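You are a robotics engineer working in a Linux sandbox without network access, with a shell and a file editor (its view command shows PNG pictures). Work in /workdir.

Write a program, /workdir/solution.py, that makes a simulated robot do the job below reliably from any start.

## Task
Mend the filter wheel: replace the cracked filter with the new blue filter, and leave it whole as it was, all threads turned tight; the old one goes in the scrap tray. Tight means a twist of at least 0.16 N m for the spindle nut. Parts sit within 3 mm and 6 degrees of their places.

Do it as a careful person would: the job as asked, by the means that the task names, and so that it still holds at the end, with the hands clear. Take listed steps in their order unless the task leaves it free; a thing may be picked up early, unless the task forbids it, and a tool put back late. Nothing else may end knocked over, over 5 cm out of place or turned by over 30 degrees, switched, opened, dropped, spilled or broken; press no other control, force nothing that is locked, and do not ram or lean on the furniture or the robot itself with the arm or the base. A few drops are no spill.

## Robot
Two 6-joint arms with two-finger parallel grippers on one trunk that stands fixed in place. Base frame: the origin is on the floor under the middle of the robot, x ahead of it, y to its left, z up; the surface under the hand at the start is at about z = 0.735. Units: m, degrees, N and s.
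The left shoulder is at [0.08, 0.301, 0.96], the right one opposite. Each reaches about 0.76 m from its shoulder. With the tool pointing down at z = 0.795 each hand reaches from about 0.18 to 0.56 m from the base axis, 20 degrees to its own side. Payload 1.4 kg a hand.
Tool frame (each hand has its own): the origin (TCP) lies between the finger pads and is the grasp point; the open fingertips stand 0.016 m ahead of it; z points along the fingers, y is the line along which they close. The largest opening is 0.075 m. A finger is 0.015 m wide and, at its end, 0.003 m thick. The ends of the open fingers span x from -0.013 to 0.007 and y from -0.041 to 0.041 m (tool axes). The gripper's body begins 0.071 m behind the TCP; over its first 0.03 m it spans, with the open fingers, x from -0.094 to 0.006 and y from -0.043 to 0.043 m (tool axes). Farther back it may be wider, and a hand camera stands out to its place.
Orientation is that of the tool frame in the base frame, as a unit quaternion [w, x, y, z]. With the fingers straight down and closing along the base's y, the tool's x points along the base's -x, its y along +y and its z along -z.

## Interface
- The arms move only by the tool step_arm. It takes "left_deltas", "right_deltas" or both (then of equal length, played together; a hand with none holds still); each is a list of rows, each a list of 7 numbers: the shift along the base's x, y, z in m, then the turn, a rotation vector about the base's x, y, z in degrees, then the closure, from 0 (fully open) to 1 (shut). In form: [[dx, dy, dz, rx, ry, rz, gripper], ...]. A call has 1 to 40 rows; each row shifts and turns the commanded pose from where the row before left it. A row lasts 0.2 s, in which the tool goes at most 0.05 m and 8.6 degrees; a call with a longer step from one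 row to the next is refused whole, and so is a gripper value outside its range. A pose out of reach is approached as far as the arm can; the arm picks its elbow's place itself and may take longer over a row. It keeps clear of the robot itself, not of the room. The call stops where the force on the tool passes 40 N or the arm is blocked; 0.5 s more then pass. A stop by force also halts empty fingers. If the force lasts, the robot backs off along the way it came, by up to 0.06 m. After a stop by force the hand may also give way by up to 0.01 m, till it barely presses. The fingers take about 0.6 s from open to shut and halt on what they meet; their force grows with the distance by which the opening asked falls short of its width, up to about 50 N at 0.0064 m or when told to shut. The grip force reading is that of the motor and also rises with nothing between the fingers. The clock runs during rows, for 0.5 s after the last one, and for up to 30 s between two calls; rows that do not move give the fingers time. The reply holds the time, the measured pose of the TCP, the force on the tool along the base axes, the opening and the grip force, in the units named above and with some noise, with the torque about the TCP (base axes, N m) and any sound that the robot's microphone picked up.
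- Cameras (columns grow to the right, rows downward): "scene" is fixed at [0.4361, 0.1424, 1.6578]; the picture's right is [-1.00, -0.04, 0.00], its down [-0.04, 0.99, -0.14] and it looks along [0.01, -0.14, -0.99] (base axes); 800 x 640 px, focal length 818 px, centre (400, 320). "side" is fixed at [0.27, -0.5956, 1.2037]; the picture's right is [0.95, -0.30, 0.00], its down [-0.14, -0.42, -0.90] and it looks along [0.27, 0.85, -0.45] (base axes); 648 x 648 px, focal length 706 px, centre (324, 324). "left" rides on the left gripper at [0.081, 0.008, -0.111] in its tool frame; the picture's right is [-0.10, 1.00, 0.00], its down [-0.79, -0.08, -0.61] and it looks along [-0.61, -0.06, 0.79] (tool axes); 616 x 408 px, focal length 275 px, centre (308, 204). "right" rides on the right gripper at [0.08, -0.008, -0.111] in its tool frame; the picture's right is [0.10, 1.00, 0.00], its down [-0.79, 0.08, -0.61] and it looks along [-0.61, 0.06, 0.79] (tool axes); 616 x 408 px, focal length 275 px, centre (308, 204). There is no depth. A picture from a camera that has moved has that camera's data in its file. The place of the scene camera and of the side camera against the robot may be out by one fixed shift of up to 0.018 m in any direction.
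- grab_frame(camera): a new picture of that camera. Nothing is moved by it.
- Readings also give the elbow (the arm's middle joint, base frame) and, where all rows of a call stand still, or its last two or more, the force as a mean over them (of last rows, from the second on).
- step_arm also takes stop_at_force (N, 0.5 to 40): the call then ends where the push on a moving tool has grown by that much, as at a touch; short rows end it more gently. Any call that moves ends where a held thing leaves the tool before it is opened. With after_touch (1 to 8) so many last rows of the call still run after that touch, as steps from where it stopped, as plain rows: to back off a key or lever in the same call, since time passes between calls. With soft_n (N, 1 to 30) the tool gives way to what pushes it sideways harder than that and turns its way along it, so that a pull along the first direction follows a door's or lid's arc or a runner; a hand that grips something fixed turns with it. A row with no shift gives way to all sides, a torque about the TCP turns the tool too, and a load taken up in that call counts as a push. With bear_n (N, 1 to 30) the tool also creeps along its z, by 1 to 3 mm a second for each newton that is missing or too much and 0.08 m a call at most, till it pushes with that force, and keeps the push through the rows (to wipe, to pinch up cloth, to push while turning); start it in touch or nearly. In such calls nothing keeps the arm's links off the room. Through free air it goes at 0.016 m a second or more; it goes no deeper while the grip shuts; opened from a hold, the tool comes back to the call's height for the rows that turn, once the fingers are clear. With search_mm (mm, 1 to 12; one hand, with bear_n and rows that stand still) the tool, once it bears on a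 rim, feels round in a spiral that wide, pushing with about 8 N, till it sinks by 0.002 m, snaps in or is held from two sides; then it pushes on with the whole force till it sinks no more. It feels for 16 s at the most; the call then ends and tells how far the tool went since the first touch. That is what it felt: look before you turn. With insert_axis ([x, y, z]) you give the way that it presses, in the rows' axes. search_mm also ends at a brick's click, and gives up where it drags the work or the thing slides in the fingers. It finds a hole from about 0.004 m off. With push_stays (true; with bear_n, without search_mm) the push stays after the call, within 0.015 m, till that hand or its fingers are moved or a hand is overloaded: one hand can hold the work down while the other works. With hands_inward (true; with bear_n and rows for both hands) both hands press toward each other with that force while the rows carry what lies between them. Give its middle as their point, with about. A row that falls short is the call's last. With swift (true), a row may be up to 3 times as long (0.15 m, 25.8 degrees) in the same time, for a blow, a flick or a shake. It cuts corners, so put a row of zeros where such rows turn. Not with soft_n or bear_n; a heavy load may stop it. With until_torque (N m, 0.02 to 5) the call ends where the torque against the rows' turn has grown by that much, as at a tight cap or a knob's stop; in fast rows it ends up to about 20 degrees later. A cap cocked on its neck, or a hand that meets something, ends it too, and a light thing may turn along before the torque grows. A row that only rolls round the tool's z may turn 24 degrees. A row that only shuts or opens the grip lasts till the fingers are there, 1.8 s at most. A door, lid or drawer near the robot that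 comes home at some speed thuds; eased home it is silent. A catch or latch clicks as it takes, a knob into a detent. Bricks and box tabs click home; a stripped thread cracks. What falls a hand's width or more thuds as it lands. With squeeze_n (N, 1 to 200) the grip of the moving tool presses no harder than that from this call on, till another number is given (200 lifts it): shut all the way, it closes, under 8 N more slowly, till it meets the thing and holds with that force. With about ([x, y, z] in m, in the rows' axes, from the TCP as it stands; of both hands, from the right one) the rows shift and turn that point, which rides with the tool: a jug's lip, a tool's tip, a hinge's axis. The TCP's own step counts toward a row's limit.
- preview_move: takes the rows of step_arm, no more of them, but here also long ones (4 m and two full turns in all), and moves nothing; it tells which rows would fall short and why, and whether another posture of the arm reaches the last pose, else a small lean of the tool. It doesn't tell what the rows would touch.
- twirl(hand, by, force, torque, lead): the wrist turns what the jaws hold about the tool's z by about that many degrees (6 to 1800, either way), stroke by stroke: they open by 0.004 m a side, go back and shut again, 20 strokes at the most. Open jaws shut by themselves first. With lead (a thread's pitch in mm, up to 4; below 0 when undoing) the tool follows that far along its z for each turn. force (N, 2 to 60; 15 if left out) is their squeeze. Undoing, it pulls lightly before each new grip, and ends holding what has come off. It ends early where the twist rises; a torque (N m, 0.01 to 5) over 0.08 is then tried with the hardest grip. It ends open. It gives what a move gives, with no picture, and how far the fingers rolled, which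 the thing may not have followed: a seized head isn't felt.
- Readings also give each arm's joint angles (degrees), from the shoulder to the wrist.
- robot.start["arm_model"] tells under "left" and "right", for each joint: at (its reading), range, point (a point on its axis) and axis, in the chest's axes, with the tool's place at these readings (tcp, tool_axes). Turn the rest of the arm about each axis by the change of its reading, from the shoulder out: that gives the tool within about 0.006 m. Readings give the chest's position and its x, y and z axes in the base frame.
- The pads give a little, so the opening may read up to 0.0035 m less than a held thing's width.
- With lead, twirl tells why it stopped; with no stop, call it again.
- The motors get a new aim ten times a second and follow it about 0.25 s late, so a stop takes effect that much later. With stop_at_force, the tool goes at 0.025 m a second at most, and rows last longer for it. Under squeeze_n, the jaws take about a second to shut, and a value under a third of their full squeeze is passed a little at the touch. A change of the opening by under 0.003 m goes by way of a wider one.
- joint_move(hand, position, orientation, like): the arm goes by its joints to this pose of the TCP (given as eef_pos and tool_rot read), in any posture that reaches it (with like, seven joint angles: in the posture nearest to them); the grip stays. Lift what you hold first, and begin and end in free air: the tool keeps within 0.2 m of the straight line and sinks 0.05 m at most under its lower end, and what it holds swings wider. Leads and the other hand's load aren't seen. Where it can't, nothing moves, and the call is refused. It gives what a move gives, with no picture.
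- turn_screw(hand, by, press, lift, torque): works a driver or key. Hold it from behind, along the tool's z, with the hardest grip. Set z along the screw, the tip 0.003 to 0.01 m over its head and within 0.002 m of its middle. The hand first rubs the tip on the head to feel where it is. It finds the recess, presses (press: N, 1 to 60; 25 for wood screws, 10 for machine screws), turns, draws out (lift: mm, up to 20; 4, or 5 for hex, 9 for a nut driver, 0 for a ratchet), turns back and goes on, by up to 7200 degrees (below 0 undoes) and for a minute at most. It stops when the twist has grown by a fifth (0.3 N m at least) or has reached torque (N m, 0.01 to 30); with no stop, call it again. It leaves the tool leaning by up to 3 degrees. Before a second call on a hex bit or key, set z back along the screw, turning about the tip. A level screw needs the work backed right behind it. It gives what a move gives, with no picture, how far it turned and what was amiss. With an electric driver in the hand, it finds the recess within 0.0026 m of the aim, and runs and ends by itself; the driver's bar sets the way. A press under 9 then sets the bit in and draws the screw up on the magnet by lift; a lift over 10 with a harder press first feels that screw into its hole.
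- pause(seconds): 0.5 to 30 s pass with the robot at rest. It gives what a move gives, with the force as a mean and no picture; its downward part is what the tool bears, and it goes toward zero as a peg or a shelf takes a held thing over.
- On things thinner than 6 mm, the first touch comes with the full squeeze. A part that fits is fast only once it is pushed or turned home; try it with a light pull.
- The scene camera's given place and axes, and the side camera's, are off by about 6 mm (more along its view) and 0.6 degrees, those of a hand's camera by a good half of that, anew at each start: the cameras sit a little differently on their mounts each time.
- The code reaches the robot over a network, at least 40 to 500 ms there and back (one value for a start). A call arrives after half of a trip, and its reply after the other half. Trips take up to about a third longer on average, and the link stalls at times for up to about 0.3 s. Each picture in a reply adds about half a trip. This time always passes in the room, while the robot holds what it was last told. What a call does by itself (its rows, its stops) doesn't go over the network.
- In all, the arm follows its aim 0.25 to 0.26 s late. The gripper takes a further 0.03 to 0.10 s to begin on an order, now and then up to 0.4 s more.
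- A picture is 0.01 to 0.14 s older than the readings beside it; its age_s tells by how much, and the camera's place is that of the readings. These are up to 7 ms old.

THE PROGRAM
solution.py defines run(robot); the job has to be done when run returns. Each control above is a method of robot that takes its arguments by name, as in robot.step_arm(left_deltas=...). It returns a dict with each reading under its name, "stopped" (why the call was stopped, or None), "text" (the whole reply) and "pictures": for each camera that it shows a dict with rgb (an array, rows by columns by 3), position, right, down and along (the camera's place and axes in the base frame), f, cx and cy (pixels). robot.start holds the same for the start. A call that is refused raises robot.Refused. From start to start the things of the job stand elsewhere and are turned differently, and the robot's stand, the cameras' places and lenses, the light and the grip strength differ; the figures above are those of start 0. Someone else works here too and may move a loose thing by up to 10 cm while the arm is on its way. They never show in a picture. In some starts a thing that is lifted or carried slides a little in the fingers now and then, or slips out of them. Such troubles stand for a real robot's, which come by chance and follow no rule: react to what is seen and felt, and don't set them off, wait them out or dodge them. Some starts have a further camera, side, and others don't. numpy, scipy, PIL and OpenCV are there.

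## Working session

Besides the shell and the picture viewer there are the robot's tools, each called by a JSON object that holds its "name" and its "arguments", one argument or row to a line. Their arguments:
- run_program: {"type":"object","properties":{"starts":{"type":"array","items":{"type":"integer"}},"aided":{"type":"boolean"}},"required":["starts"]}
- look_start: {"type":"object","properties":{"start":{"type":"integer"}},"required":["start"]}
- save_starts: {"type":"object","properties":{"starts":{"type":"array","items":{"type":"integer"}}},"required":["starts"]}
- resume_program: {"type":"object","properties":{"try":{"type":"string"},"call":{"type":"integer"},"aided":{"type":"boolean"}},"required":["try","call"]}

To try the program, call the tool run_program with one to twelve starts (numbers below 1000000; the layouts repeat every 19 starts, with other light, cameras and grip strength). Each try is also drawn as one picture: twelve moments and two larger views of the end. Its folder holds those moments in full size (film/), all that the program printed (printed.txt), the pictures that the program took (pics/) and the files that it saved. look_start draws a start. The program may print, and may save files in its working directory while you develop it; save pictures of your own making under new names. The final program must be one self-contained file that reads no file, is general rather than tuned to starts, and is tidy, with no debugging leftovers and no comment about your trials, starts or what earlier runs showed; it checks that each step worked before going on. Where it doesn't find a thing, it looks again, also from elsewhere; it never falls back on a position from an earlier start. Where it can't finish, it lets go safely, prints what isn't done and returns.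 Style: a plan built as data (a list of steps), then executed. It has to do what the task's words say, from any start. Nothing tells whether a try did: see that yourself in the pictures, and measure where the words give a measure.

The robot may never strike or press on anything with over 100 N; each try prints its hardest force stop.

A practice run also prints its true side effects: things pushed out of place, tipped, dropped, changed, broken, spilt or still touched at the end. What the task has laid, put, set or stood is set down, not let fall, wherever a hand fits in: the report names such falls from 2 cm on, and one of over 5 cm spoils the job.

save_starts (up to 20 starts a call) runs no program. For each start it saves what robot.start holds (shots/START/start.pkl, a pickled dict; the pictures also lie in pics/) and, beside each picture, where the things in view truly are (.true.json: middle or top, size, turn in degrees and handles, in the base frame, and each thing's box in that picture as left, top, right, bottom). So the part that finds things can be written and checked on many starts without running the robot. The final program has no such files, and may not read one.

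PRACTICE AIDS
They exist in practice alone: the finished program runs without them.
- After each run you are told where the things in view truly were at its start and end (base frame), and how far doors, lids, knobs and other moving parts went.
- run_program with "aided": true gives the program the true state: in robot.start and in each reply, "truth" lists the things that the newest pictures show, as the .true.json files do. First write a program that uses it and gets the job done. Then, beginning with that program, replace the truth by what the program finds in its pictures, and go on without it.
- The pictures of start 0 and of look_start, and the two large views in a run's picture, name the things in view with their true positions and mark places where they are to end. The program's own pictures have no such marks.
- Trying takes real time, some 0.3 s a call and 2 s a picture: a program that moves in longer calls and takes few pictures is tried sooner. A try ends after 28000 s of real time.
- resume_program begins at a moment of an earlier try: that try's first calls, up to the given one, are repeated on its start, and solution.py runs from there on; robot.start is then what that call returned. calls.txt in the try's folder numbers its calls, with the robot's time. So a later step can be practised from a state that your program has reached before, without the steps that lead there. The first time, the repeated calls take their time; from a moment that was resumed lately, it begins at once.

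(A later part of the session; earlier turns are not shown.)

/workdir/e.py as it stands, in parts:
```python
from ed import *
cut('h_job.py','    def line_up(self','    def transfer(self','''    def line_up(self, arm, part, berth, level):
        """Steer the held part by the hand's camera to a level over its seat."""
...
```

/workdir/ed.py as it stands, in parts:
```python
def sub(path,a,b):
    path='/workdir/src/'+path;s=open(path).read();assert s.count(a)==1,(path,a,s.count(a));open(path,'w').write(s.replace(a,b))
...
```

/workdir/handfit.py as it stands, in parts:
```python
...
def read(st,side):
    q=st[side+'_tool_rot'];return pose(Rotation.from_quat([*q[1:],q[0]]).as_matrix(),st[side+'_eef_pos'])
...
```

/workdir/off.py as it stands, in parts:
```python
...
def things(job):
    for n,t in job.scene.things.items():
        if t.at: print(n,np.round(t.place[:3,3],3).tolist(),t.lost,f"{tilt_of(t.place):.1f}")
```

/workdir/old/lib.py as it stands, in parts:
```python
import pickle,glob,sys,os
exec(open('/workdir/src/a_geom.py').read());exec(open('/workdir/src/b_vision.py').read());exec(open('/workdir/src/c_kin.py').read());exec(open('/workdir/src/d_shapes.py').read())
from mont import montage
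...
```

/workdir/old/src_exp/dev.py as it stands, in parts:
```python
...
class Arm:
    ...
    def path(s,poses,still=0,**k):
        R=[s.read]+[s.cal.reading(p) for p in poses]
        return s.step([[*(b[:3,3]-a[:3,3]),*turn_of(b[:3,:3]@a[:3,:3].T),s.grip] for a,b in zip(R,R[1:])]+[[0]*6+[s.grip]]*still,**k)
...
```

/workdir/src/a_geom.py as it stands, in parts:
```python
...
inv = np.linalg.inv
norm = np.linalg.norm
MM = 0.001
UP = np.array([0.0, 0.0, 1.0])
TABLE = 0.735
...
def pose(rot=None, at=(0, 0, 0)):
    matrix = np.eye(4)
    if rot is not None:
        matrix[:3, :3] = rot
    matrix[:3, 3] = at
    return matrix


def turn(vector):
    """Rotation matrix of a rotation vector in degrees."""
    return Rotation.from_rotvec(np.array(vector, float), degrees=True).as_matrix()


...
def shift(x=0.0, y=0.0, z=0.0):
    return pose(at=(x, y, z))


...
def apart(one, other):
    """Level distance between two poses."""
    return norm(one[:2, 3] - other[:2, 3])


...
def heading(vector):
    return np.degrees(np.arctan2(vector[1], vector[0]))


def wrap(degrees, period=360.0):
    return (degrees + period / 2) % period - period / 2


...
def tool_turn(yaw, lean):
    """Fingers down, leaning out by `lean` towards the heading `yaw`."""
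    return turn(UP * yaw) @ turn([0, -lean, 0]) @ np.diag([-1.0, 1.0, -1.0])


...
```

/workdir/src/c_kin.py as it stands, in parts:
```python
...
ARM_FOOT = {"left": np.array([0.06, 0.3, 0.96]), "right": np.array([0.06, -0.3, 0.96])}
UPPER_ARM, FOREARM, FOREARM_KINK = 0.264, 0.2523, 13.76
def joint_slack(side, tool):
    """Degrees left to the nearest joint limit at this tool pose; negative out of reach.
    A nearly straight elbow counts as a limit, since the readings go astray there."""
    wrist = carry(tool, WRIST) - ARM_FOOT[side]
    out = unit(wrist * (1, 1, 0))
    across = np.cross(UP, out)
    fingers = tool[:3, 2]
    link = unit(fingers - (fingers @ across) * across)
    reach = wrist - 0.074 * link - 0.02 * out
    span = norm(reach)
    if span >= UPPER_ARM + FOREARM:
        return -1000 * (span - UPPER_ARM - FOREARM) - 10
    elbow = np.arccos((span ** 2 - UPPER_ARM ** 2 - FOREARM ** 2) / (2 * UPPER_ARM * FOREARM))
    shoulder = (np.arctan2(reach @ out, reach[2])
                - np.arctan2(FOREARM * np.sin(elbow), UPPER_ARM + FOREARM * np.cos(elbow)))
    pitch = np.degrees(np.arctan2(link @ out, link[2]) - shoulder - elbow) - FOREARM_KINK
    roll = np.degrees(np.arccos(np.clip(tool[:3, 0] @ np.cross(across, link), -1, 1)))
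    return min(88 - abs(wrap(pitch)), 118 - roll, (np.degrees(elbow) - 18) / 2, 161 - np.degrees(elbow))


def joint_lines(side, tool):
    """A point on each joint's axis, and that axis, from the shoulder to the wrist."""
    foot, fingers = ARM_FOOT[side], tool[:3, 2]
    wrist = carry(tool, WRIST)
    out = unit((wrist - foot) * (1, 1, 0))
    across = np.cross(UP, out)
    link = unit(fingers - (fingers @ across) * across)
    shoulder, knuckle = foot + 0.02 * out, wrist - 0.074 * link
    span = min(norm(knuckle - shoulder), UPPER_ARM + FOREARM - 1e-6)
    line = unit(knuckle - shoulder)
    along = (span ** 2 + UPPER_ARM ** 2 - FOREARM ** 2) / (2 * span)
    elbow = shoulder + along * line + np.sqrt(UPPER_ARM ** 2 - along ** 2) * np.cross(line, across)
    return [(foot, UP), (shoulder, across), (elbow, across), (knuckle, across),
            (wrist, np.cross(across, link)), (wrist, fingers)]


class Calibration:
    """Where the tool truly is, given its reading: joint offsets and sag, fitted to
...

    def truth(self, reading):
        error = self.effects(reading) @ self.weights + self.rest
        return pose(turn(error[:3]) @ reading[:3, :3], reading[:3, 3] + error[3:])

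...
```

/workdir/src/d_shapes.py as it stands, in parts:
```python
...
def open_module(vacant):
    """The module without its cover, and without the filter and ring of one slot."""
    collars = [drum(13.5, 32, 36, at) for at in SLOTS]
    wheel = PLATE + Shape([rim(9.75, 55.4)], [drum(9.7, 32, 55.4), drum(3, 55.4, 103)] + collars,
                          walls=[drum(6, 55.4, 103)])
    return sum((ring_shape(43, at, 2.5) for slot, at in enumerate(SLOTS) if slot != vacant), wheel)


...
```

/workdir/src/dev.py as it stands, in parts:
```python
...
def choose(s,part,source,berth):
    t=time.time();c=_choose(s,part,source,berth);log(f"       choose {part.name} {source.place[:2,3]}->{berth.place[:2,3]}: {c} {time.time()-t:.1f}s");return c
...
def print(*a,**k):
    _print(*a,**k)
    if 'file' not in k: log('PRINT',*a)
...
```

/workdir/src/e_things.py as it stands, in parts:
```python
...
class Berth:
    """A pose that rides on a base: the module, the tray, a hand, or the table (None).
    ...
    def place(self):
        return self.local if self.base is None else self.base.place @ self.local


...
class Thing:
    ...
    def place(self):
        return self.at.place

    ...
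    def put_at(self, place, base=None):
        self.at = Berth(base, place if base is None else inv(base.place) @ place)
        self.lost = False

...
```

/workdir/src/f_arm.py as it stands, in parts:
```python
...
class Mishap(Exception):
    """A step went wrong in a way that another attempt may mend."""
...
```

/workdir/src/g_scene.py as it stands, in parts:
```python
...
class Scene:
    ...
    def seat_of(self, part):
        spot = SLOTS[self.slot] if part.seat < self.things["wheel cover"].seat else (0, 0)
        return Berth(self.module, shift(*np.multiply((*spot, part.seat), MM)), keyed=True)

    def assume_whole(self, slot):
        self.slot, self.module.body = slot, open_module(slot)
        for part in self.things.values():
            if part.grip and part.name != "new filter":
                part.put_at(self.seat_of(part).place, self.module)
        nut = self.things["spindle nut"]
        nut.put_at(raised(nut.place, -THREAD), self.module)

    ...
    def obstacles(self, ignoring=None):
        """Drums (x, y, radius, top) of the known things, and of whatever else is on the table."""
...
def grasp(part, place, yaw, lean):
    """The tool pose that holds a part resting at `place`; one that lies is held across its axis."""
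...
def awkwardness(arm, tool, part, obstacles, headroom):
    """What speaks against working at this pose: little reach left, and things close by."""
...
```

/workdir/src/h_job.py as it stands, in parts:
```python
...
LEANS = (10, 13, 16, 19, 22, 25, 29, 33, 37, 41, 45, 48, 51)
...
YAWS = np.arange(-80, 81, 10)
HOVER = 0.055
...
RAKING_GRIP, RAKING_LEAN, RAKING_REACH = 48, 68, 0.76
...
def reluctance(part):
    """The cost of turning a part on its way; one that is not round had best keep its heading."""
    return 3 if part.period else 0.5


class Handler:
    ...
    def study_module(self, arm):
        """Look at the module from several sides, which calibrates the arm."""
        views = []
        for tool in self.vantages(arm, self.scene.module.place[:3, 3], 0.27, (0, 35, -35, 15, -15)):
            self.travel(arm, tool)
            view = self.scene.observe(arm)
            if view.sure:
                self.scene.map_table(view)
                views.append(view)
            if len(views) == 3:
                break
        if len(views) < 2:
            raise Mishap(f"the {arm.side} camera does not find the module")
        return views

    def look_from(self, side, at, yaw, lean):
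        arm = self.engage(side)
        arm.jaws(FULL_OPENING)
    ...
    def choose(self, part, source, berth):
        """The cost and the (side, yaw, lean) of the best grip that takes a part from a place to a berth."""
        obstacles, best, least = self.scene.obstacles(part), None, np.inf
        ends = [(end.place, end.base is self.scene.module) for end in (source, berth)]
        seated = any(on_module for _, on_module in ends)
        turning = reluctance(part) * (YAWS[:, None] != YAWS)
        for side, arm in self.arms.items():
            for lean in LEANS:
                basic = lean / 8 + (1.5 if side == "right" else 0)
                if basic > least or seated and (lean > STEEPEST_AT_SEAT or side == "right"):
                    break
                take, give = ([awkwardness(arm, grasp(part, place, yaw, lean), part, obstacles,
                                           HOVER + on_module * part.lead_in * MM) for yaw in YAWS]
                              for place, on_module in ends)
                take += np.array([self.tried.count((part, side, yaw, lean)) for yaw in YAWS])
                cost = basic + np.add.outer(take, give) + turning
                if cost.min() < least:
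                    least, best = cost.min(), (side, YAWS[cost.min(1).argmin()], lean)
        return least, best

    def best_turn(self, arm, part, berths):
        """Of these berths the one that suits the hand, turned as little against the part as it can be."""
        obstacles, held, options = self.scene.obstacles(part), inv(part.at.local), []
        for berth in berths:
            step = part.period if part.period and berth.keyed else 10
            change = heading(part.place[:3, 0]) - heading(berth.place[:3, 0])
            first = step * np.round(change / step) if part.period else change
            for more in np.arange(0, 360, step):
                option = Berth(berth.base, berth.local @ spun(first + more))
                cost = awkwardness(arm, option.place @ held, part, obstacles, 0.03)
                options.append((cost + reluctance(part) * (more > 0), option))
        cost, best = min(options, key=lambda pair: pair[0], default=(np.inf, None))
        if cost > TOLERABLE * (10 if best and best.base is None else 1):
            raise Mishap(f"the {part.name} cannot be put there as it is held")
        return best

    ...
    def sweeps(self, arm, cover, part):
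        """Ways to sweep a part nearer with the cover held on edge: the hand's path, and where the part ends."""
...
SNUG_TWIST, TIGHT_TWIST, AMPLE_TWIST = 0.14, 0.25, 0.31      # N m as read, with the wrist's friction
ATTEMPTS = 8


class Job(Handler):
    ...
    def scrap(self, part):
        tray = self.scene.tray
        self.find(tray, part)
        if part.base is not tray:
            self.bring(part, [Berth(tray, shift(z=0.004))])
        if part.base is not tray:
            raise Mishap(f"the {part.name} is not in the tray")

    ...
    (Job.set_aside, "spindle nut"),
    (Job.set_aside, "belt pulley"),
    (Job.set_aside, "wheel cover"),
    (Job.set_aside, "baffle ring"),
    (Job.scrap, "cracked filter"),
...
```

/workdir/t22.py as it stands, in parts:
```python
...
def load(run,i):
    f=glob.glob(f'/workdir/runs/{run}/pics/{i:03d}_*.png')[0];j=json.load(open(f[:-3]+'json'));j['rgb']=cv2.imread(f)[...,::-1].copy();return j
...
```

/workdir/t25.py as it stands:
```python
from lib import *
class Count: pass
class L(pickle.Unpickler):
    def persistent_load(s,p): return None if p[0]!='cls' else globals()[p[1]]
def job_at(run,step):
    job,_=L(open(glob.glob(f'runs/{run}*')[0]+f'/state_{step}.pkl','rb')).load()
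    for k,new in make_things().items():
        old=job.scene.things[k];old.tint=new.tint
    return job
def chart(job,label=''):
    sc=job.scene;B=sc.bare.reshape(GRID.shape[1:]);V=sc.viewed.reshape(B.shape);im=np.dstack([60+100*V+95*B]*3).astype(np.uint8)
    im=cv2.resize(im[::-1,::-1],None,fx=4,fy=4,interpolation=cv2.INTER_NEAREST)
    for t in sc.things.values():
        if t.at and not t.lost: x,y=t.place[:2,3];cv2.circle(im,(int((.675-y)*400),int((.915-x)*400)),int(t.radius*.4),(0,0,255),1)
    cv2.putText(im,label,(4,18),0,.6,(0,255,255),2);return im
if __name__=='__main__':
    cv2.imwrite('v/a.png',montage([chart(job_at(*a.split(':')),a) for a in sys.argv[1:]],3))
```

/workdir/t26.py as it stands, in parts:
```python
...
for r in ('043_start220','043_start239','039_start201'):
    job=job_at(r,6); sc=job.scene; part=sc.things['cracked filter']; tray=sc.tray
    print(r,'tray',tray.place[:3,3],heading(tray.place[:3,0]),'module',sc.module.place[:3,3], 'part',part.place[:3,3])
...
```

View /workdir/runs/039_start201/film.png

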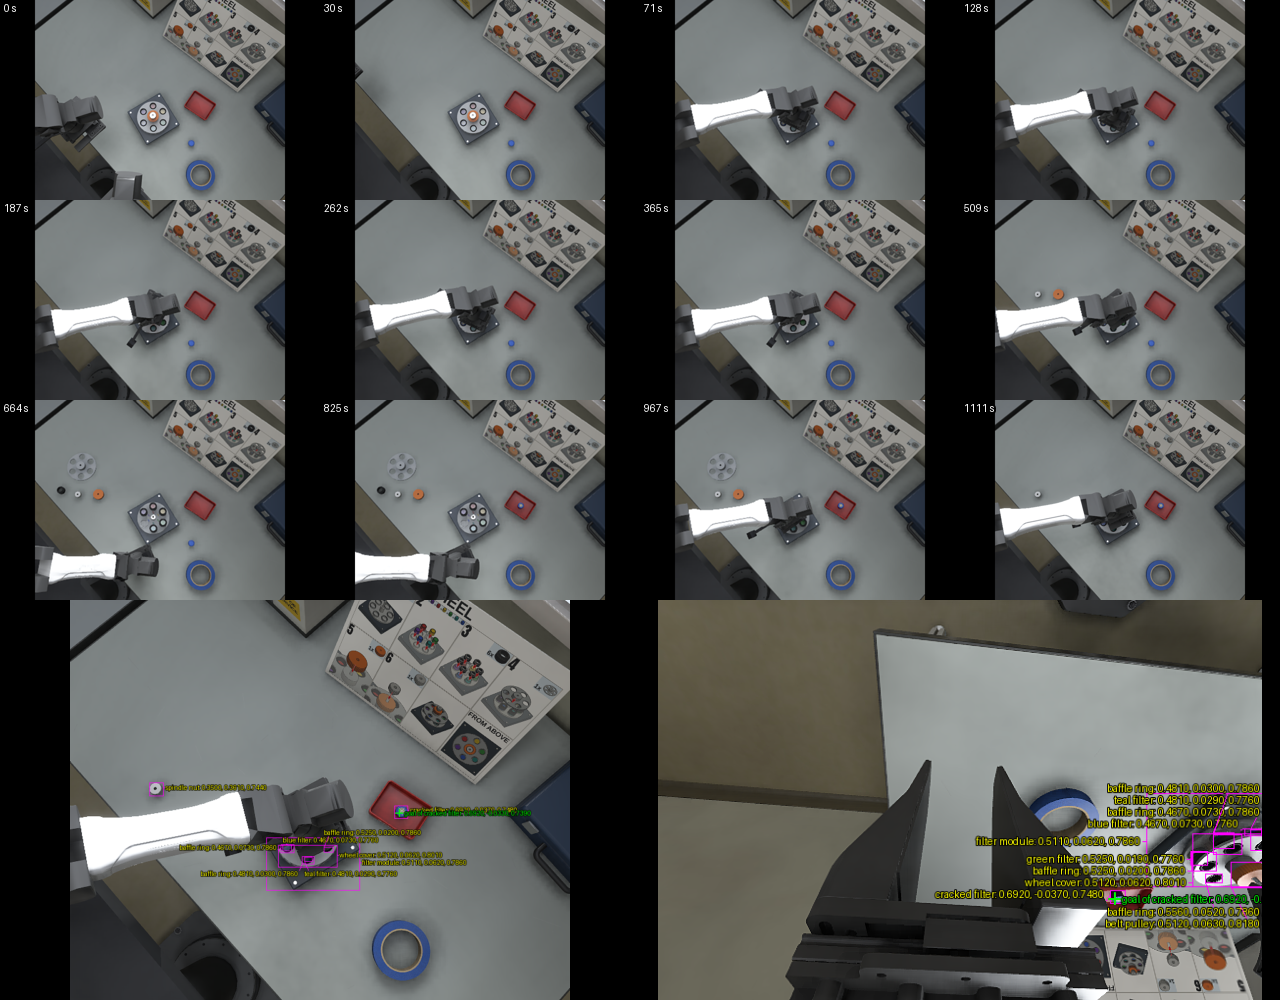

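```bash
cd /workdir; cat > t27.py <<'E'
from t25 import *
import json
np.set_printoptions(precision=1,suppress=True,linewidth=150)
for d in sorted(glob.glob('runs/043_*'))+['runs/039_start201']:
    r=os.path.basename(d);n=int(r.split('start')[1])%19
    tr=[t for f in glob.glob(f'shots/{n}/pics/*.true.json') for t in json.load(open(f))['things'] if t['name']=='filter module'][0]
    out=[]
    for st in (1,6):
        job=job_at(r,st); w=job.arms['left'].calibration.weights
        out.append(w[10:12]*20)
    m=job.scene.module.place
    tool=pose(tool_turn(-20,20),m[:3,3]+(0,0,0.1))
    print(r,'bias',(m[:2,3]-tr['centre'][:2])*1000,'left shift',out,'left total',(job.arms['left'].calibration.truth(tool)-tool)[:3,3]*1000)
E
python3 t27.py
```

```text
043_start202 bias [ 12.2 -11.4] left shift [array([ 17.9, -19.6]), array([ 23.1, -12.9])] left total [12.2 -1.5 -6.1]
043_start212 bias [  7.8 -11.1] left shift [array([  8.5, -14. ]), array([  8.8, -14.2])] left total [ 9.1 -9.9  0.4]
043_start213 bias [15.6  2.4] left shift [array([23.2,  0.6]), array([23.9,  1.4])] left total [15.7  4.2 -1.5]
043_start214 bias [9.6 1.1] left shift [array([-17. ,  -3.6]), array([-14.2,  -0.9])] left total [ 8.6 -1.7  7.5]
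043_start215 bias [ 10.6 -16.6] left shift [array([20.2, -9.2]), array([ 15.1, -18.2])] left total [ 11.4 -13.7  -1.7]
043_start216 bias [ 9.5 -7.3] left shift [array([ 8.7, -6.3]), array([12.1, -8.4])] left total [10.5 -6.1  0.1]
043_start217 bias [  7.1 -11.3] left shift [array([  0.9, -12.3]), array([-1.7, -9.9])] left total [  6.1 -13.7   5.2]
043_start218 bias [  0.1 -18.8] left shift [array([ -9.3, -17.8]), array([ -9., -18.])] left total [ -0.9 -20.8   4.1]
043_start220 bias [11.8 -4.9] left shift [array([ 4.6, -4.2]), array([ 4.8, -4.3])] left total [11.9 -5.1  2. ]
043_start221 bias [  7.8 -20. ] left shift [array([ 23.5, -15.1]), array([ 24.6, -12.2])] left total [  7.5 -11.9  -5.5]
043_start222 bias [ 6.7 15. ] left shift [array([ 1.4, 16.8]), array([ 0.7, 16.7])] left total [ 7.9 14.6  3.1]
043_start239 bias [ 19.1 -10.4] left shift [array([ 11.6, -10.8]), array([12. , -9.1])] left total [ 18.4 -11.2   1.9]
039_start201 bias [ 7.7 -4. ] left shift [array([ 7.8, -0.4]), array([ 5.1, -0.4])] left total [ 7.3 -5.2  1.9]
```

```bash
cd /workdir; rm -rf old/src_043; cp -r src old/src_043; cat > e1.py <<'E'
from ed import *
sub('c_kin.py','''    span = norm(reach)
    if span >=''','''    span = max(norm(reach), 0.02)
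    if span >=''')
sub('c_kin.py','span = min(norm(knuckle - shoulder), UPPER_ARM + FOREARM - 1e-6)','span = np.clip(norm(knuckle - shoulder), 0.02, UPPER_ARM + FOREARM - 1e-6)')
sub('c_kin.py','''    def truth(self, reading):
''','''    def borrow(self, offset):
        """Go by the level offset that the other arm has found, as long as there is no sighting."""
        if not self.sightings:
            self.rest[3:5] = offset[:2]

    def truth(self, reading):
''')
sub('h_job.py','''            raise Mishap(f"the {arm.side} camera does not find the module")
''','''            raise Mishap(f"the {arm.side} camera does not find the module")
        over = pose(tool_turn(0, 20), self.scene.module.place[:3, 3] + 0.1 * UP)
        for other in self.arms.values():
            other.calibration.borrow((arm.calibration.truth(over) - over)[:3, 3])
''')
sub('h_job.py','''        turning = reluctance(part) * (YAWS[:, None] != YAWS)
''','''        needed = heading(berth.place[:3, 0]) - heading(source.place[:3, 0]) if part.wide else 0
        turning = reluctance(part) * (abs(wrap(YAWS - YAWS[:, None] - needed)) > 5)
''')
sub('h_job.py','''            change = heading(part.place[:3, 0]) - heading(berth.place[:3, 0])
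            first = step * np.round(change / step) if part.period else change
''','''            first = 0 if part.period else heading(part.place[:3, 0]) - heading(berth.place[:3, 0])
''')
sub('h_job.py','''        """Of these berths the one that suits the hand, turned as little against the part as it can be."""''','''        """Of these berths the one that suits the hand, turned only where the hand needs that."""''')
sub('h_job.py','''"""The cost of turning a part on its way; one that is not round had best keep its heading."""''','''"""The cost of leaving a part turned; one that is not round had best keep its heading."""''')
sub('h_job.py','''[Berth(tray, shift(z=0.004))])''','''[Berth(tray, shift(*np.multiply((*spot, 4), MM))) for spot in TRAY_SPOTS])''')
sub('h_job.py','''ATTEMPTS = 8
''','''TRAY_SPOTS = ((0, 0), (0, -15), (0, 15), (-28, 0), (28, 0))      # mm from the middle
ATTEMPTS = 8
''')
E
python3 e1.py; cat ed.py; cat > t28.py <<'E'
import json,glob,numpy as np
np.set_printoptions(precision=3,suppress=True,linewidth=170)
for n in range(19):
    T={}
    for f in glob.glob(f'shots/{n}/pics/*.true.json'):
        for t in json.load(open(f))['things']: T[t['name']]=t
    m=T['filter module'];mc=np.array(m['centre'][:2]);a=np.radians(m['yaw']);R=np.array([[np.cos(a),np.sin(a)],[-np.sin(a),np.cos(a)]])
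    s=f"{n} mod {mc} yaw {m['yaw']}"
    for k,t in T.items():
        if k=='blue filter' or 'tray' in k: s+=f" | {k} {np.array(t['centre'][:2])} rel {R@(np.array(t['centre'][:2])-mc)}"
    print(s,[k for k in T if not any(w in k for w in ('filter','ring','nut','pulley','cover'))])
E
python3 t28.py; cat x_lay.py | head -30
```

```text
def sub(path,a,b):
    path='/workdir/src/'+path;s=open(path).read();assert s.count(a)==1,(path,a,s.count(a));open(path,'w').write(s.replace(a,b))
def cut(path,start,end,new):
    path='/workdir/src/'+path;s=open(path).read();assert s.count(start)==1,(start,s.count(start));i=s.index(start);j=s.index(end,i+len(start)) if end else len(s);open(path,'w').write(s[:i]+new+s[j:])
0 mod [0.49  0.202] yaw -94.0 | blue filter [0.583 0.045] rel [0.15  0.104] []
1 mod [0.514 0.092] yaw -55.0 | blue filter [ 0.579 -0.062] rel [ 0.163 -0.035] []
2 mod [0.512 0.176] yaw -125.0 | blue filter [ 0.564 -0.073] rel [0.174 0.185] []
3 mod [0.531 0.198] yaw -142.0 | blue filter [ 0.496 -0.033] rel [0.17 0.16] []
4 mod [0.539 0.208] yaw -97.0 | blue filter [0.534 0.041] rel [0.166 0.015] []
5 mod [0.541 0.162] yaw -86.0 | blue filter [0.76  0.084] rel [0.093 0.213] []
6 mod [0.545 0.126] yaw -77.0 | blue filter [ 0.541 -0.026] rel [ 0.147 -0.038] []
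7 mod [0.528 0.209] yaw -24.0 | blue filter [0.381 0.11 ] rel [-0.094 -0.15 ] []
8 mod [0.495 0.144] yaw -87.0 | blue filter [ 0.54  -0.018] rel [0.164 0.036] []
9 mod [0.539 0.185] yaw -87.0 | blue filter [ 0.689 -0.205] rel [0.397 0.129] []
10 mod [0.517 0.167] yaw -118.0 | blue filter [ 0.643 -0.03 ] rel [0.115 0.204] []
11 mod [0.511 0.062] yaw -103.0 | blue filter [ 0.552 -0.119] rel [0.167 0.081] []
12 mod [0.537 0.092] yaw -91.0 | blue filter [ 0.541 -0.088] rel [0.18  0.007] []
13 mod [0.51  0.287] yaw -144.0 | blue filter [ 0.499 -0.011] rel [0.184 0.235] []
14 mod [0.434 0.322] yaw -32.0 | blue filter [ 0.52  -0.087] rel [ 0.29  -0.301] []
15 mod [0.435 0.244] yaw -96.0 | blue filter [ 0.543 -0.017] rel [0.248 0.135] []
16 mod [0.481 0.211] yaw -115.0 | blue filter [0.666 0.096] rel [0.026 0.216] []
17 mod [0.407 0.19 ] yaw -89.0 | blue filter [0.631 0.137] rel [0.057 0.223] []
18 mod [0.457 0.169] yaw -85.0 | blue filter [ 0.535 -0.04 ] rel [0.215 0.059] []
def lay(job,part):
    """dev: upright -> lying -> inverted, by the reverse quarter turn; pictures at each stage"""
    sc=job.scene
    for target in (1,2):
        if target>=len(part.postures): break
        for attempt in range(3):
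          try:
            if part.upright:
                job.find(part)
                up=part.postures[0];part.rest_in(part.postures[-1 if len(part.postures)>2 else 0])
                if len(part.postures)==2: part.rest_in(Posture(up.shape,up.rest,0,10.5))
                berth,yaw=job.turning_place(part);part.rest_in(up)
                if berth is not part.at: job.bring(part,[berth])
                part.rest_in(Posture(up.shape,up.rest,0,float(np.round(-part.postures[1].rest[0,3]/MM,1))))
                part.put_at(pose(turn(UP*yaw),part.place[:3,3]));berth=Berth(None,levelled(part.place,TABLE),keyed=True)
                try: arm=job.pick(part,'left',yaw,50)
                finally: part.rest_in(up)
            else:
                yaw=heading(part.place[:3,0]);berth=Berth(None,levelled(part.place,TABLE),keyed=True)
                arm=job.pick(part,'left',yaw,50)
            break
          except Mishap as m: print('retry',m);job.recover()
        else: raise Mishap('lay')
        P=part.postures[target];part.put_at(part.place@part.posture.rest@inv(P.rest),arm);part.rest_in(P)
        job.set_down(arm,part,[berth]);part.fallen=True
        keep=part.at;log('LAID',part.name,target)
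        part.lost=True;ok=job.examine(part,keep.place[:3,3])
        print('laid',part.name,target,'seen',ok and part.postures.index(part.posture),ok and (part.place-keep.place)[:3,3]*1e3,ok and round(angle_between(part.place,keep.place)),truth_of(part,keep))
        if not ok or part.posture is not P or part.lying and angle_between(part.place,keep.place)>45: part.at=keep;part.lost=False;part.rest_in(P)
def truth_of(part,keep):
```

```bash
cd /workdir; cat > t29.py <<'E'
from t25 import *
import json,re
np.set_printoptions(precision=3,suppress=True,linewidth=170)
best={}
for d in sorted(glob.glob('runs/*_start*')):
    if os.path.exists(d+'/state_7.pkl') and os.path.exists(d+'/state_6.pkl') or 'start239' in d: best[int(d.split('start')[1])%19]=os.path.basename(d)
print(best)
for n in sorted(best):
    try: job=job_at(best[n],6)
    except Exception as e: print(n,best[n],'x',e);continue
    sc=job.scene
    tr=[t for f in glob.glob(f'shots/{n}/pics/*.true.json') for t in json.load(open(f))['things'] if t['name']=='filter module'][0]
    bias=np.r_[sc.module.place[:2,3]-tr['centre'][:2],0]
    t=sc.tray.place[:3,3]-bias;f=sc.things['new filter'].place[:3,3]-bias
    d=lambda p:[round(norm(p-(0.08,y,0.96)),3) for y in (0.301,-0.301)]
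    print(n,best[n],'tray',t[:2],round(heading(sc.tray.place[:3,0])),np.array(d(t)),'filter',f[:2],np.array(d(f)))
E
python3 t29.py
```

```text
{0: '037_start0', 7: '043_start216', 1: '034_start1', 10: '037_start10', 11: '043_start239', 12: '043_start221', 13: '043_start222', 14: '037_start14', 2: '027_start97', 3: '043_start212', 6: '043_start215', 9: '043_start218', 15: '037_start15', 16: '037_start16', 17: '026_start17', 18: '027_start113', 4: '043_start213', 8: '043_start217', 5: '043_start214'}
0 037_start0 tray [ 0.533 -0.133] 19 [0.666 0.533] filter [0.582 0.045] [0.606 0.65 ]
1 034_start1 tray [ 0.549 -0.164] -88 [0.698 0.538] filter [ 0.58  -0.062] [0.658 0.598]
2 027_start97 tray [ 0.409 -0.07 ] -77 [0.545 0.46 ] filter [ 0.564 -0.075] [0.653 0.58 ]
3 043_start212 tray [ 0.576 -0.145] -55 [0.704 0.566] filter [ 0.497 -0.033] [0.58  0.544]
4 043_start213 tray [ 0.588 -0.142] 5 [0.711 0.578] filter [0.535 0.042] [0.57  0.612]
5 043_start214 tray [ 0.559 -0.142] 16 [0.69  0.552] filter [0.76  0.085] [0.748 0.814]
6 043_start215 tray [ 0.618 -0.127] 76 [0.723 0.608] filter [ 0.541 -0.026] [0.608 0.582]
7 043_start216 tray [ 0.539 -0.022] 19 [0.604 0.583] filter [0.381 0.109] [0.422 0.556]
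8 043_start217 tray [ 0.643 -0.062] 1 [0.706 0.652] filter [ 0.541 -0.018] [0.604 0.586]
9 043_start218 tray [ 0.7   -0.061] -52 [0.752 0.702] filter [ 0.687 -0.205] [0.822 0.655]
10 037_start10 tray [ 0.564 -0.172] 73 [0.713 0.549] filter [ 0.644 -0.03 ] [0.692 0.665]
11 043_start239 tray [ 0.692 -0.034] -78 [0.733 0.704] filter [ 0.551 -0.12 ] [0.671 0.553]
12 043_start221 tray [ 0.53  -0.231] -5 [0.732 0.508] filter [ 0.538 -0.088] [0.642 0.553]
13 043_start222 tray [ 0.613 -0.045] -43 [0.675 0.633] filter [ 0.497 -0.011] [0.568 0.556]
14 037_start14 tray [0.517 0.068] 73 [0.544 0.614] filter [ 0.52  -0.087] [0.628 0.539]
15 037_start15 tray [ 0.379 -0.009] -91 [0.486 0.474] filter [ 0.542 -0.016] [0.604 0.587]
16 037_start16 tray [ 0.636 -0.016] 27 [0.678 0.664] filter [0.665 0.096] [0.66  0.742]
17 026_start17 tray [0.556 0.014] -33 [0.6   0.613] filter [0.632 0.138] [0.618 0.74 ]
18 027_start113 tray [ 0.59 -0.16] 86 [0.724 0.575] filter [ 0.536 -0.04 ] [0.612 0.571]
```

```bash
cd /workdir; cat > t30.py <<'E'
from t25 import *
import json,re
np.set_printoptions(precision=0,suppress=True,linewidth=170)
best={0: '037_start0', 7: '043_start216', 1: '034_start1', 10: '037_start10', 11: '043_start239', 12: '043_start221', 13: '043_start222', 14: '037_start14', 2: '027_start97', 3: '043_start212', 6: '043_start215', 9: '043_start218', 15: '037_start15', 16: '037_start16', 17: '026_start17', 18: '027_start113', 4: '043_start213', 8: '043_start217', 5: '043_start214'}
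for n in sorted(best):
    job=job_at(best[n],5);sc=job.scene;true=sc.slot;out=[]
    for slot in range(6):
        sc.slot=slot;sc.module.body=open_module(slot);row=[]
        for name in ('baffle ring','cracked filter'):
            p=sc.things[name];p.lost=False
        ring,fil=sc.things['baffle ring'],sc.things['cracked filter']
        ring.put_at(sc.seat_of(ring).place,sc.module);fil.put_at(sc.seat_of(fil).place,sc.module)
        a=job.choose(ring,ring.at,ring.at);ring.lost=True
        b=job.choose(fil,fil.at,fil.at)
        out.append(f"{'*' if slot==true else ' '}{a[0]/2:4.0f}/{b[0]/2:4.0f} L{a[1] and a[1][2]}")
    print(f'{n:2}',' |'.join(out),flush=True)
E
time python3 t30.py
```

```text
 0     4/   3 L13 |*   5/   3 L22 |    4/   3 L13 |    4/   2 L10 |    4/   2 L13 |    4/   2 L10
 1     7/   5 L25 |    5/   3 L25 |    4/   3 L13 |    5/   3 L19 |*   4/   3 L13 |    5/   3 L25Traceback (most recent call last):
  File "/workdir/t30.py", line 13, in <module>
    a=job.choose(ring,ring.at,ring.at);ring.lost=True
  File "<string>", line 187, in choose
  File "<string>", line 187, in <genexpr>
  File "<string>", line 223, in grasp
  File "<string>", line 81, in lying
  File "<string>", line 77, in upright
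AttributeError: 'Thing' object has no attribute 'posture'

real	0m46.280s
user	0m39.701s
sys	0m6.731s
```

```bash
cd /workdir; ls -d runs/03[4-7]* | tr '\n' ' '; python3 - <<'E'
s=open('t25.py').read()
s=s.replace("old=job.scene.things[k];old.tint=new.tint","old=job.scene.things[k];old.tint=new.tint\n        if not hasattr(old,'posture'):\n            new.at,new.lost=old.at,old.lost;old.__dict__.update(new.__dict__)")
open('t25.py','w').write(s)
E
time python3 t30.py
```

```text
runs/034_start0 runs/034_start1 runs/034_start10 runs/034_start2 runs/034_start24 runs/034_start3 runs/034_start4 runs/034_start6 runs/034_start62 runs/034_start7 runs/034_start8 runs/034_start9 runs/036_start2 runs/037_start0 runs/037_start10 runs/037_start11 runs/037_start12 runs/037_start13 runs/037_start14 runs/037_start15 runs/037_start16 runs/037_start2 runs/037_start4 runs/037_start62 runs/037_start7  0     4/   3 L13 |*   5/   3 L22 |    4/   3 L13 |    4/   2 L10 |    4/   2 L13 |    4/   2 L10
 1     7/   5 L25 |    5/   3 L25 |    4/   3 L13 |    5/   3 L19 |*   4/   3 L13 |    5/   3 L25
 2     4/   3 L22 |*   4/   3 L19 |    4/   3 L13 |    4/   2 L10 |    4/   2 L13 |    4/   2 L13
 3     4/   2 L19 |*   4/   3 L19 |    5/   3 L22 |    4/   2 L16 |    5/   3 L19 |    5/   3 L19
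 4     4/   3 L13 |*   5/   3 L22 |    4/   3 L19 |    4/   2 L16 |    5/   4 L22 |    4/   3 L16
 5     6/   4 L25 |    8/   5 L25 |    4/   3 L22 |    4/   3 L13 |*   5/   3 L19 |    4/   3 L19
 6     6/   4 L25 |    6/   4 L22 |    4/   3 L22 |    5/   3 L22 |*   5/   3 L19 |    4/   3 L19
 7     5/   3 L19 |    4/   2 L10 |    4/   3 L19 |    5/   3 L22 |*   4/   3 L13 |    4/   2 L16
 8     4/   2 L16 |    5/   3 L19 |    4/   2 L10 |    4/   3 L13 |*   5/   3 L19 |    4/   3 L19
 9     5/   3 L22 |    6/   4 L25 |    4/   3 L22 |    4/   3 L13 |*   5/   3 L19 |    4/   3 L19
10     4/   3 L13 |*   5/   3 L22 |    4/   3 L19 |    4/   2 L13 |    5/   3 L19 |    4/   3 L16
11     4/   3 L19 |*   5/   3 L22 |    4/   3 L16 |    6/   4 L25 |    7/   5 L25 |    4/   3 L22
12     6/   4 L22 |    6/   5 L25 |    4/   3 L19 |    4/   3 L19 |*   5/   3 L22 |    4/   3 L16
13     4/   2 L10 |*   4/   3 L13 |    5/   3 L22 |    4/   3 L13 |    4/   2 L13 |    4/   3 L16
14     4/   2 L10 |    4/   2 L10 |    4/   3 L19 |    5/   3 L16 |*   4/   3 L16 |    4/   2 L10
15     4/   3 L13 |*   5/   3 L19 |    4/   3 L19 |    4/   2 L10 |    4/   2 L10 |    4/   2 L10
16     4/   3 L22 |*   4/   3 L19 |    4/   3 L13 |    4/   2 L10 |    4/   2 L10 |    4/   2 L10
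17     4/   2 L10 |    4/   2 L10 |    4/   2 L10 |    4/   3 L16 |*   5/   3 L25 |    4/   3 L16
18     4/   2 L10 |    4/   2 L10 |    4/   2 L10 |    4/   3 L13 |*   5/   3 L19 |    4/   2 L10
real	7m11.172s
user	6m14.479s
sys	0m56.730s
```

```bash
cd /workdir; cat > t31.py <<'E'
from t25 import *
import json,re
def clean(run,mod,yaw):
    job=job_at(run,6);sc=job.scene
    sc.bare[:]=True
    for a in job.arms.values(): a.calibration=Calibration(a.side)
    sc.module.put_at(pose(turn(UP*yaw),(*mod,TABLE)))
    for k in ('spindle nut','belt pulley','wheel cover','baffle ring','new filter'): sc.things[k].lost=True
    return job
def one(job,part,place,leans=LEANS):
    ob=job.scene.obstacles(part);best=np.inf
    for arm in job.arms.values():
        for lean in leans[::-1]:
            for yaw in YAWS:
                best=min(best,awkwardness(arm,grasp(part,place,yaw,lean),part,ob,HOVER))
                if best<100: return best
    return best
if __name__=='__main__':
  mod=eval(sys.argv[1]);job=clean('043_start214',mod,-90);sc=job.scene;part=sc.things['cracked filter']
  ys=np.arange(0.24,-0.31,-0.03)
  print(mod,'   '+' '.join(f'{y*100:3.0f}' for y in ys))
  for x in np.arange(0.80,0.55,-0.02):
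    row=''
    for y in ys:
        d=min(norm(np.array([x,y,TABLE])-(0.08,s,0.96)) for s in(.301,-.301))
        if max(abs(x-mod[0]),abs(y-mod[1]))<0.115: row+='  M ';continue
        if d>0.765: row+='    ';continue
        sc.tray.lost=True
        f=one(job,part,shift(x,y,TABLE))
        t=''
        for h in (0,90):
            if max(abs(x-mod[0]),abs(y-mod[1]))<0.15: t+='m';continue
            sc.tray.put_at(pose(turn(UP*h),(x,y,TABLE)))
            c=np.inf
            for s in TRAY_SPOTS:
                c=min(c,one(job,part,sc.tray.place@shift(*np.multiply((*s,4),MM))))
                if c<100:break
            t+='.' if c<100 else '+' if c<225 else 'T'
        row+=' '+('.' if f<100 else '+' if f<225 else 'F')+t
    print(f'{x:.2f}         ',row,flush=True)
E
export OMP_NUM_THREADS=1; (python3 t31.py "(0.52,0.19)" > o1.txt &) ; time python3 t31.py "(0.52,0.09)"; sleep 5; cat o1.txt
```

```text
(0.52, 0.09)     24  21  18  15  12   9   6   3   0  -3  -6  -9 -12 -15 -18 -21 -24 -27 -30
0.80           FTT FTT FTT                                             FTT FTT FTT FTT FTT
0.78           FTT FTT FTT FTT FTT FTT                     FTT FTT FTT FTT FTT FTT FTT F+T
0.76           F.+ F.+ F.T F+T FTT FTT FTT             FTT FTT FTT F+T F.T F.+ F.+ F.. F..
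0.74           ... ... +.. F.. F+T FTT FTT FTT FTT FTT FTT F.T F.+ F.. +.. ... ... ... ...
0.72           ... ... ... ... +.. F.+ F+T FTT FTT F+T F.+ F.. ... ... ... ... ... ... ...
0.70           ... ... ... ... ... +.. F++ FTT F.T F.. ... ... ... ... ... ... ... ... ...
0.68           ... ... ... ... ... ... F++ F.+ +.. ... ... ... ... ... ... ... ... ... ...
0.66           ... .mm .mm .mm .mm .mm .mm .mm .mm .mm ... ... ... ... ... ... ... ... ...
0.64           ... .mm .mm .mm .mm .mm .mm .mm .mm .mm ... ... ... ... ... ... ... ... ...
0.62           ... .mm  M   M   M   M   M   M   M  .mm ... ... ... ... ... ... ... ... ...
0.60           ... .mm  M   M   M   M   M   M   M  .mm ... ... ... ... ... ... ... ... ...
0.58           ... .mm  M   M   M   M   M   M   M  .mm ... ... ... ... ... ... ... ... ...
0.56           ... .mm  M   M   M   M   M   M   M  .mm ... ... ... ... ... ... ... ... ...
(0.52, 0.19)     24  21  18  15  12   9   6   3   0  -3  -6  -9 -12 -15 -18 -21 -24 -27 -30
0.80           FTT FTT FTT                                             FTT FTT FTT FTT FTT
0.78           FTT FTT FTT FTT FTT FTT                     FTT FTT FTT FTT FTT FTT FTT F+T
0.76           F.+ F++ FTT FTT FTT FTT FTT             FTT FTT FTT F+T F.T F.+ F.+ F.. F..
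0.74           +.. +.. +.+ F+T FTT FTT FTT FTT FTT FTT FTT F.T F.+ F.. +.. ... ... ... ...
0.72           ... +.. +.. F.+ F.+ F.. F.+ F+T FTT F+T F.+ F.. ... ... ... ... ... ... ...
0.70           ... ... +.. +.. +.. ... ... F.. F.T F.. ... ... ... ... ... ... ... ... ...
0.68           ... ... ... ... ... ... ... ... +.. ... ... ... ... ... ... ... ... ... ...
0.66           .mm .mm .mm .mm .mm .mm .mm ... ... ... ... ... ... ... ... ... ... ... ...
0.64           .mm .mm .mm .mm .mm .mm .mm ... ... ... ... ... ... ... ... ... ... ... ...
0.62            M   M   M   M   M   M  .mm ... ... ... ... ... ... ... ... ... ... ... ...
0.60            M   M   M   M   M   M  .mm ... ... ... ... ... ... ... ... ... ... ... ...
0.58            M   M   M   M   M   M  .mm ... ... ... ... ... ... ... ... ... ... ... ...
0.56            M   M   M   M   M   M  .mm ... ... ... ... ... ... ... ... ... ... ... ...
real	5m7.410s
user	5m3.153s
sys	0m2.715s
```

```bash
cd /workdir; cat > t32.py <<'E'
from t31 import *
mod=eval(sys.argv[1]);job=clean('043_start214',mod,-90);sc=job.scene;part=sc.things['new filter'];cover=sc.things['wheel cover']
sc.things['cracked filter'].lost=True
sc.tray.put_at(pose(turn(UP*20),(0.58,-0.16,TABLE)))
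ys=np.arange(0.21,-0.22,-0.03)
print(mod,'   '+' '.join(f'{y*100:3.0f}' for y in ys))
arm=job.arms['left'];arm.opening=0.0367
P=shift(0.4,0.4,TABLE);cover.at=Berth(arm,inv(grasp(cover,P,0,RAKING_GRIP))@P);cover.lost=False
for x in np.arange(0.80,0.67,-0.02):
    row=''
    for y in ys:
        d=min(norm(np.array([x,y,TABLE])-(0.08,s,0.96)) for s in(.301,-.301))
        if d>0.765: row+='    ';continue
        part.put_at(shift(x,y,TABLE))
        f=one(job,part,part.place)
        if f<120: row+='  . ';continue
        if apart(part.place,pose(at=ARM_FOOT['left']))>RAKING_REACH: row+=' far';continue
        c=[one(job,part,end.place) for path,end in job.sweeps(arm,cover,part)]
        row+=' '+('+' if f<125 else ' ')+('no' if not c else ' R' if min(c)<120 else ' ?')
    print(f'{x:.2f}         ',row,flush=True)
E
export OMP_NUM_THREADS=1; (python3 t32.py "(0.52,0.19)" > o1.txt &) ; time python3 t32.py "(0.52,0.09)"; sleep 15; cat o1.txt
```

```text
(0.52, 0.09)     21  18  15  12   9   6   3   0  -3  -6  -9 -12 -15 -18 -21
0.80             R   R                                             far far
0.78             R   R   R   R   R                     far far far far far
0.76             R   R   R   R   R   R             far far far far far far
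0.74            .    R   R   R   R   R   R   R   R far far far far far  . 
0.72            .   .   .    R   R   R   R   R   R   R far  .   .   .   . 
0.70            .   .   .   .    R   R   R   R   R  .   .   .   .   .   . 
0.68            .   .   .   .   .   no  no   R  .   .   .   .   .   .   . 
(0.52, 0.19)     21  18  15  12   9   6   3   0  -3  -6  -9 -12 -15 -18 -21
0.80             R   R                                             far far
0.78             R   R   R   R   R                     far far far far far
0.76             R   R   R   R   R   R             far far far far far far
0.74             R   R   R   R   R   R   R   R   R far far far far far  . 
0.72            .    R   R   R   R   R   R   R   R   R far  .   .   .   . 
0.70            .   .   .    R  .   .    R   R   R  .   .   .   .   .   . 
0.68            .   .   .   .   .   .   .    R  .   .   .   .   .   .   . 
real	0m58.837s
user	0m57.135s
sys	0m1.147s
```

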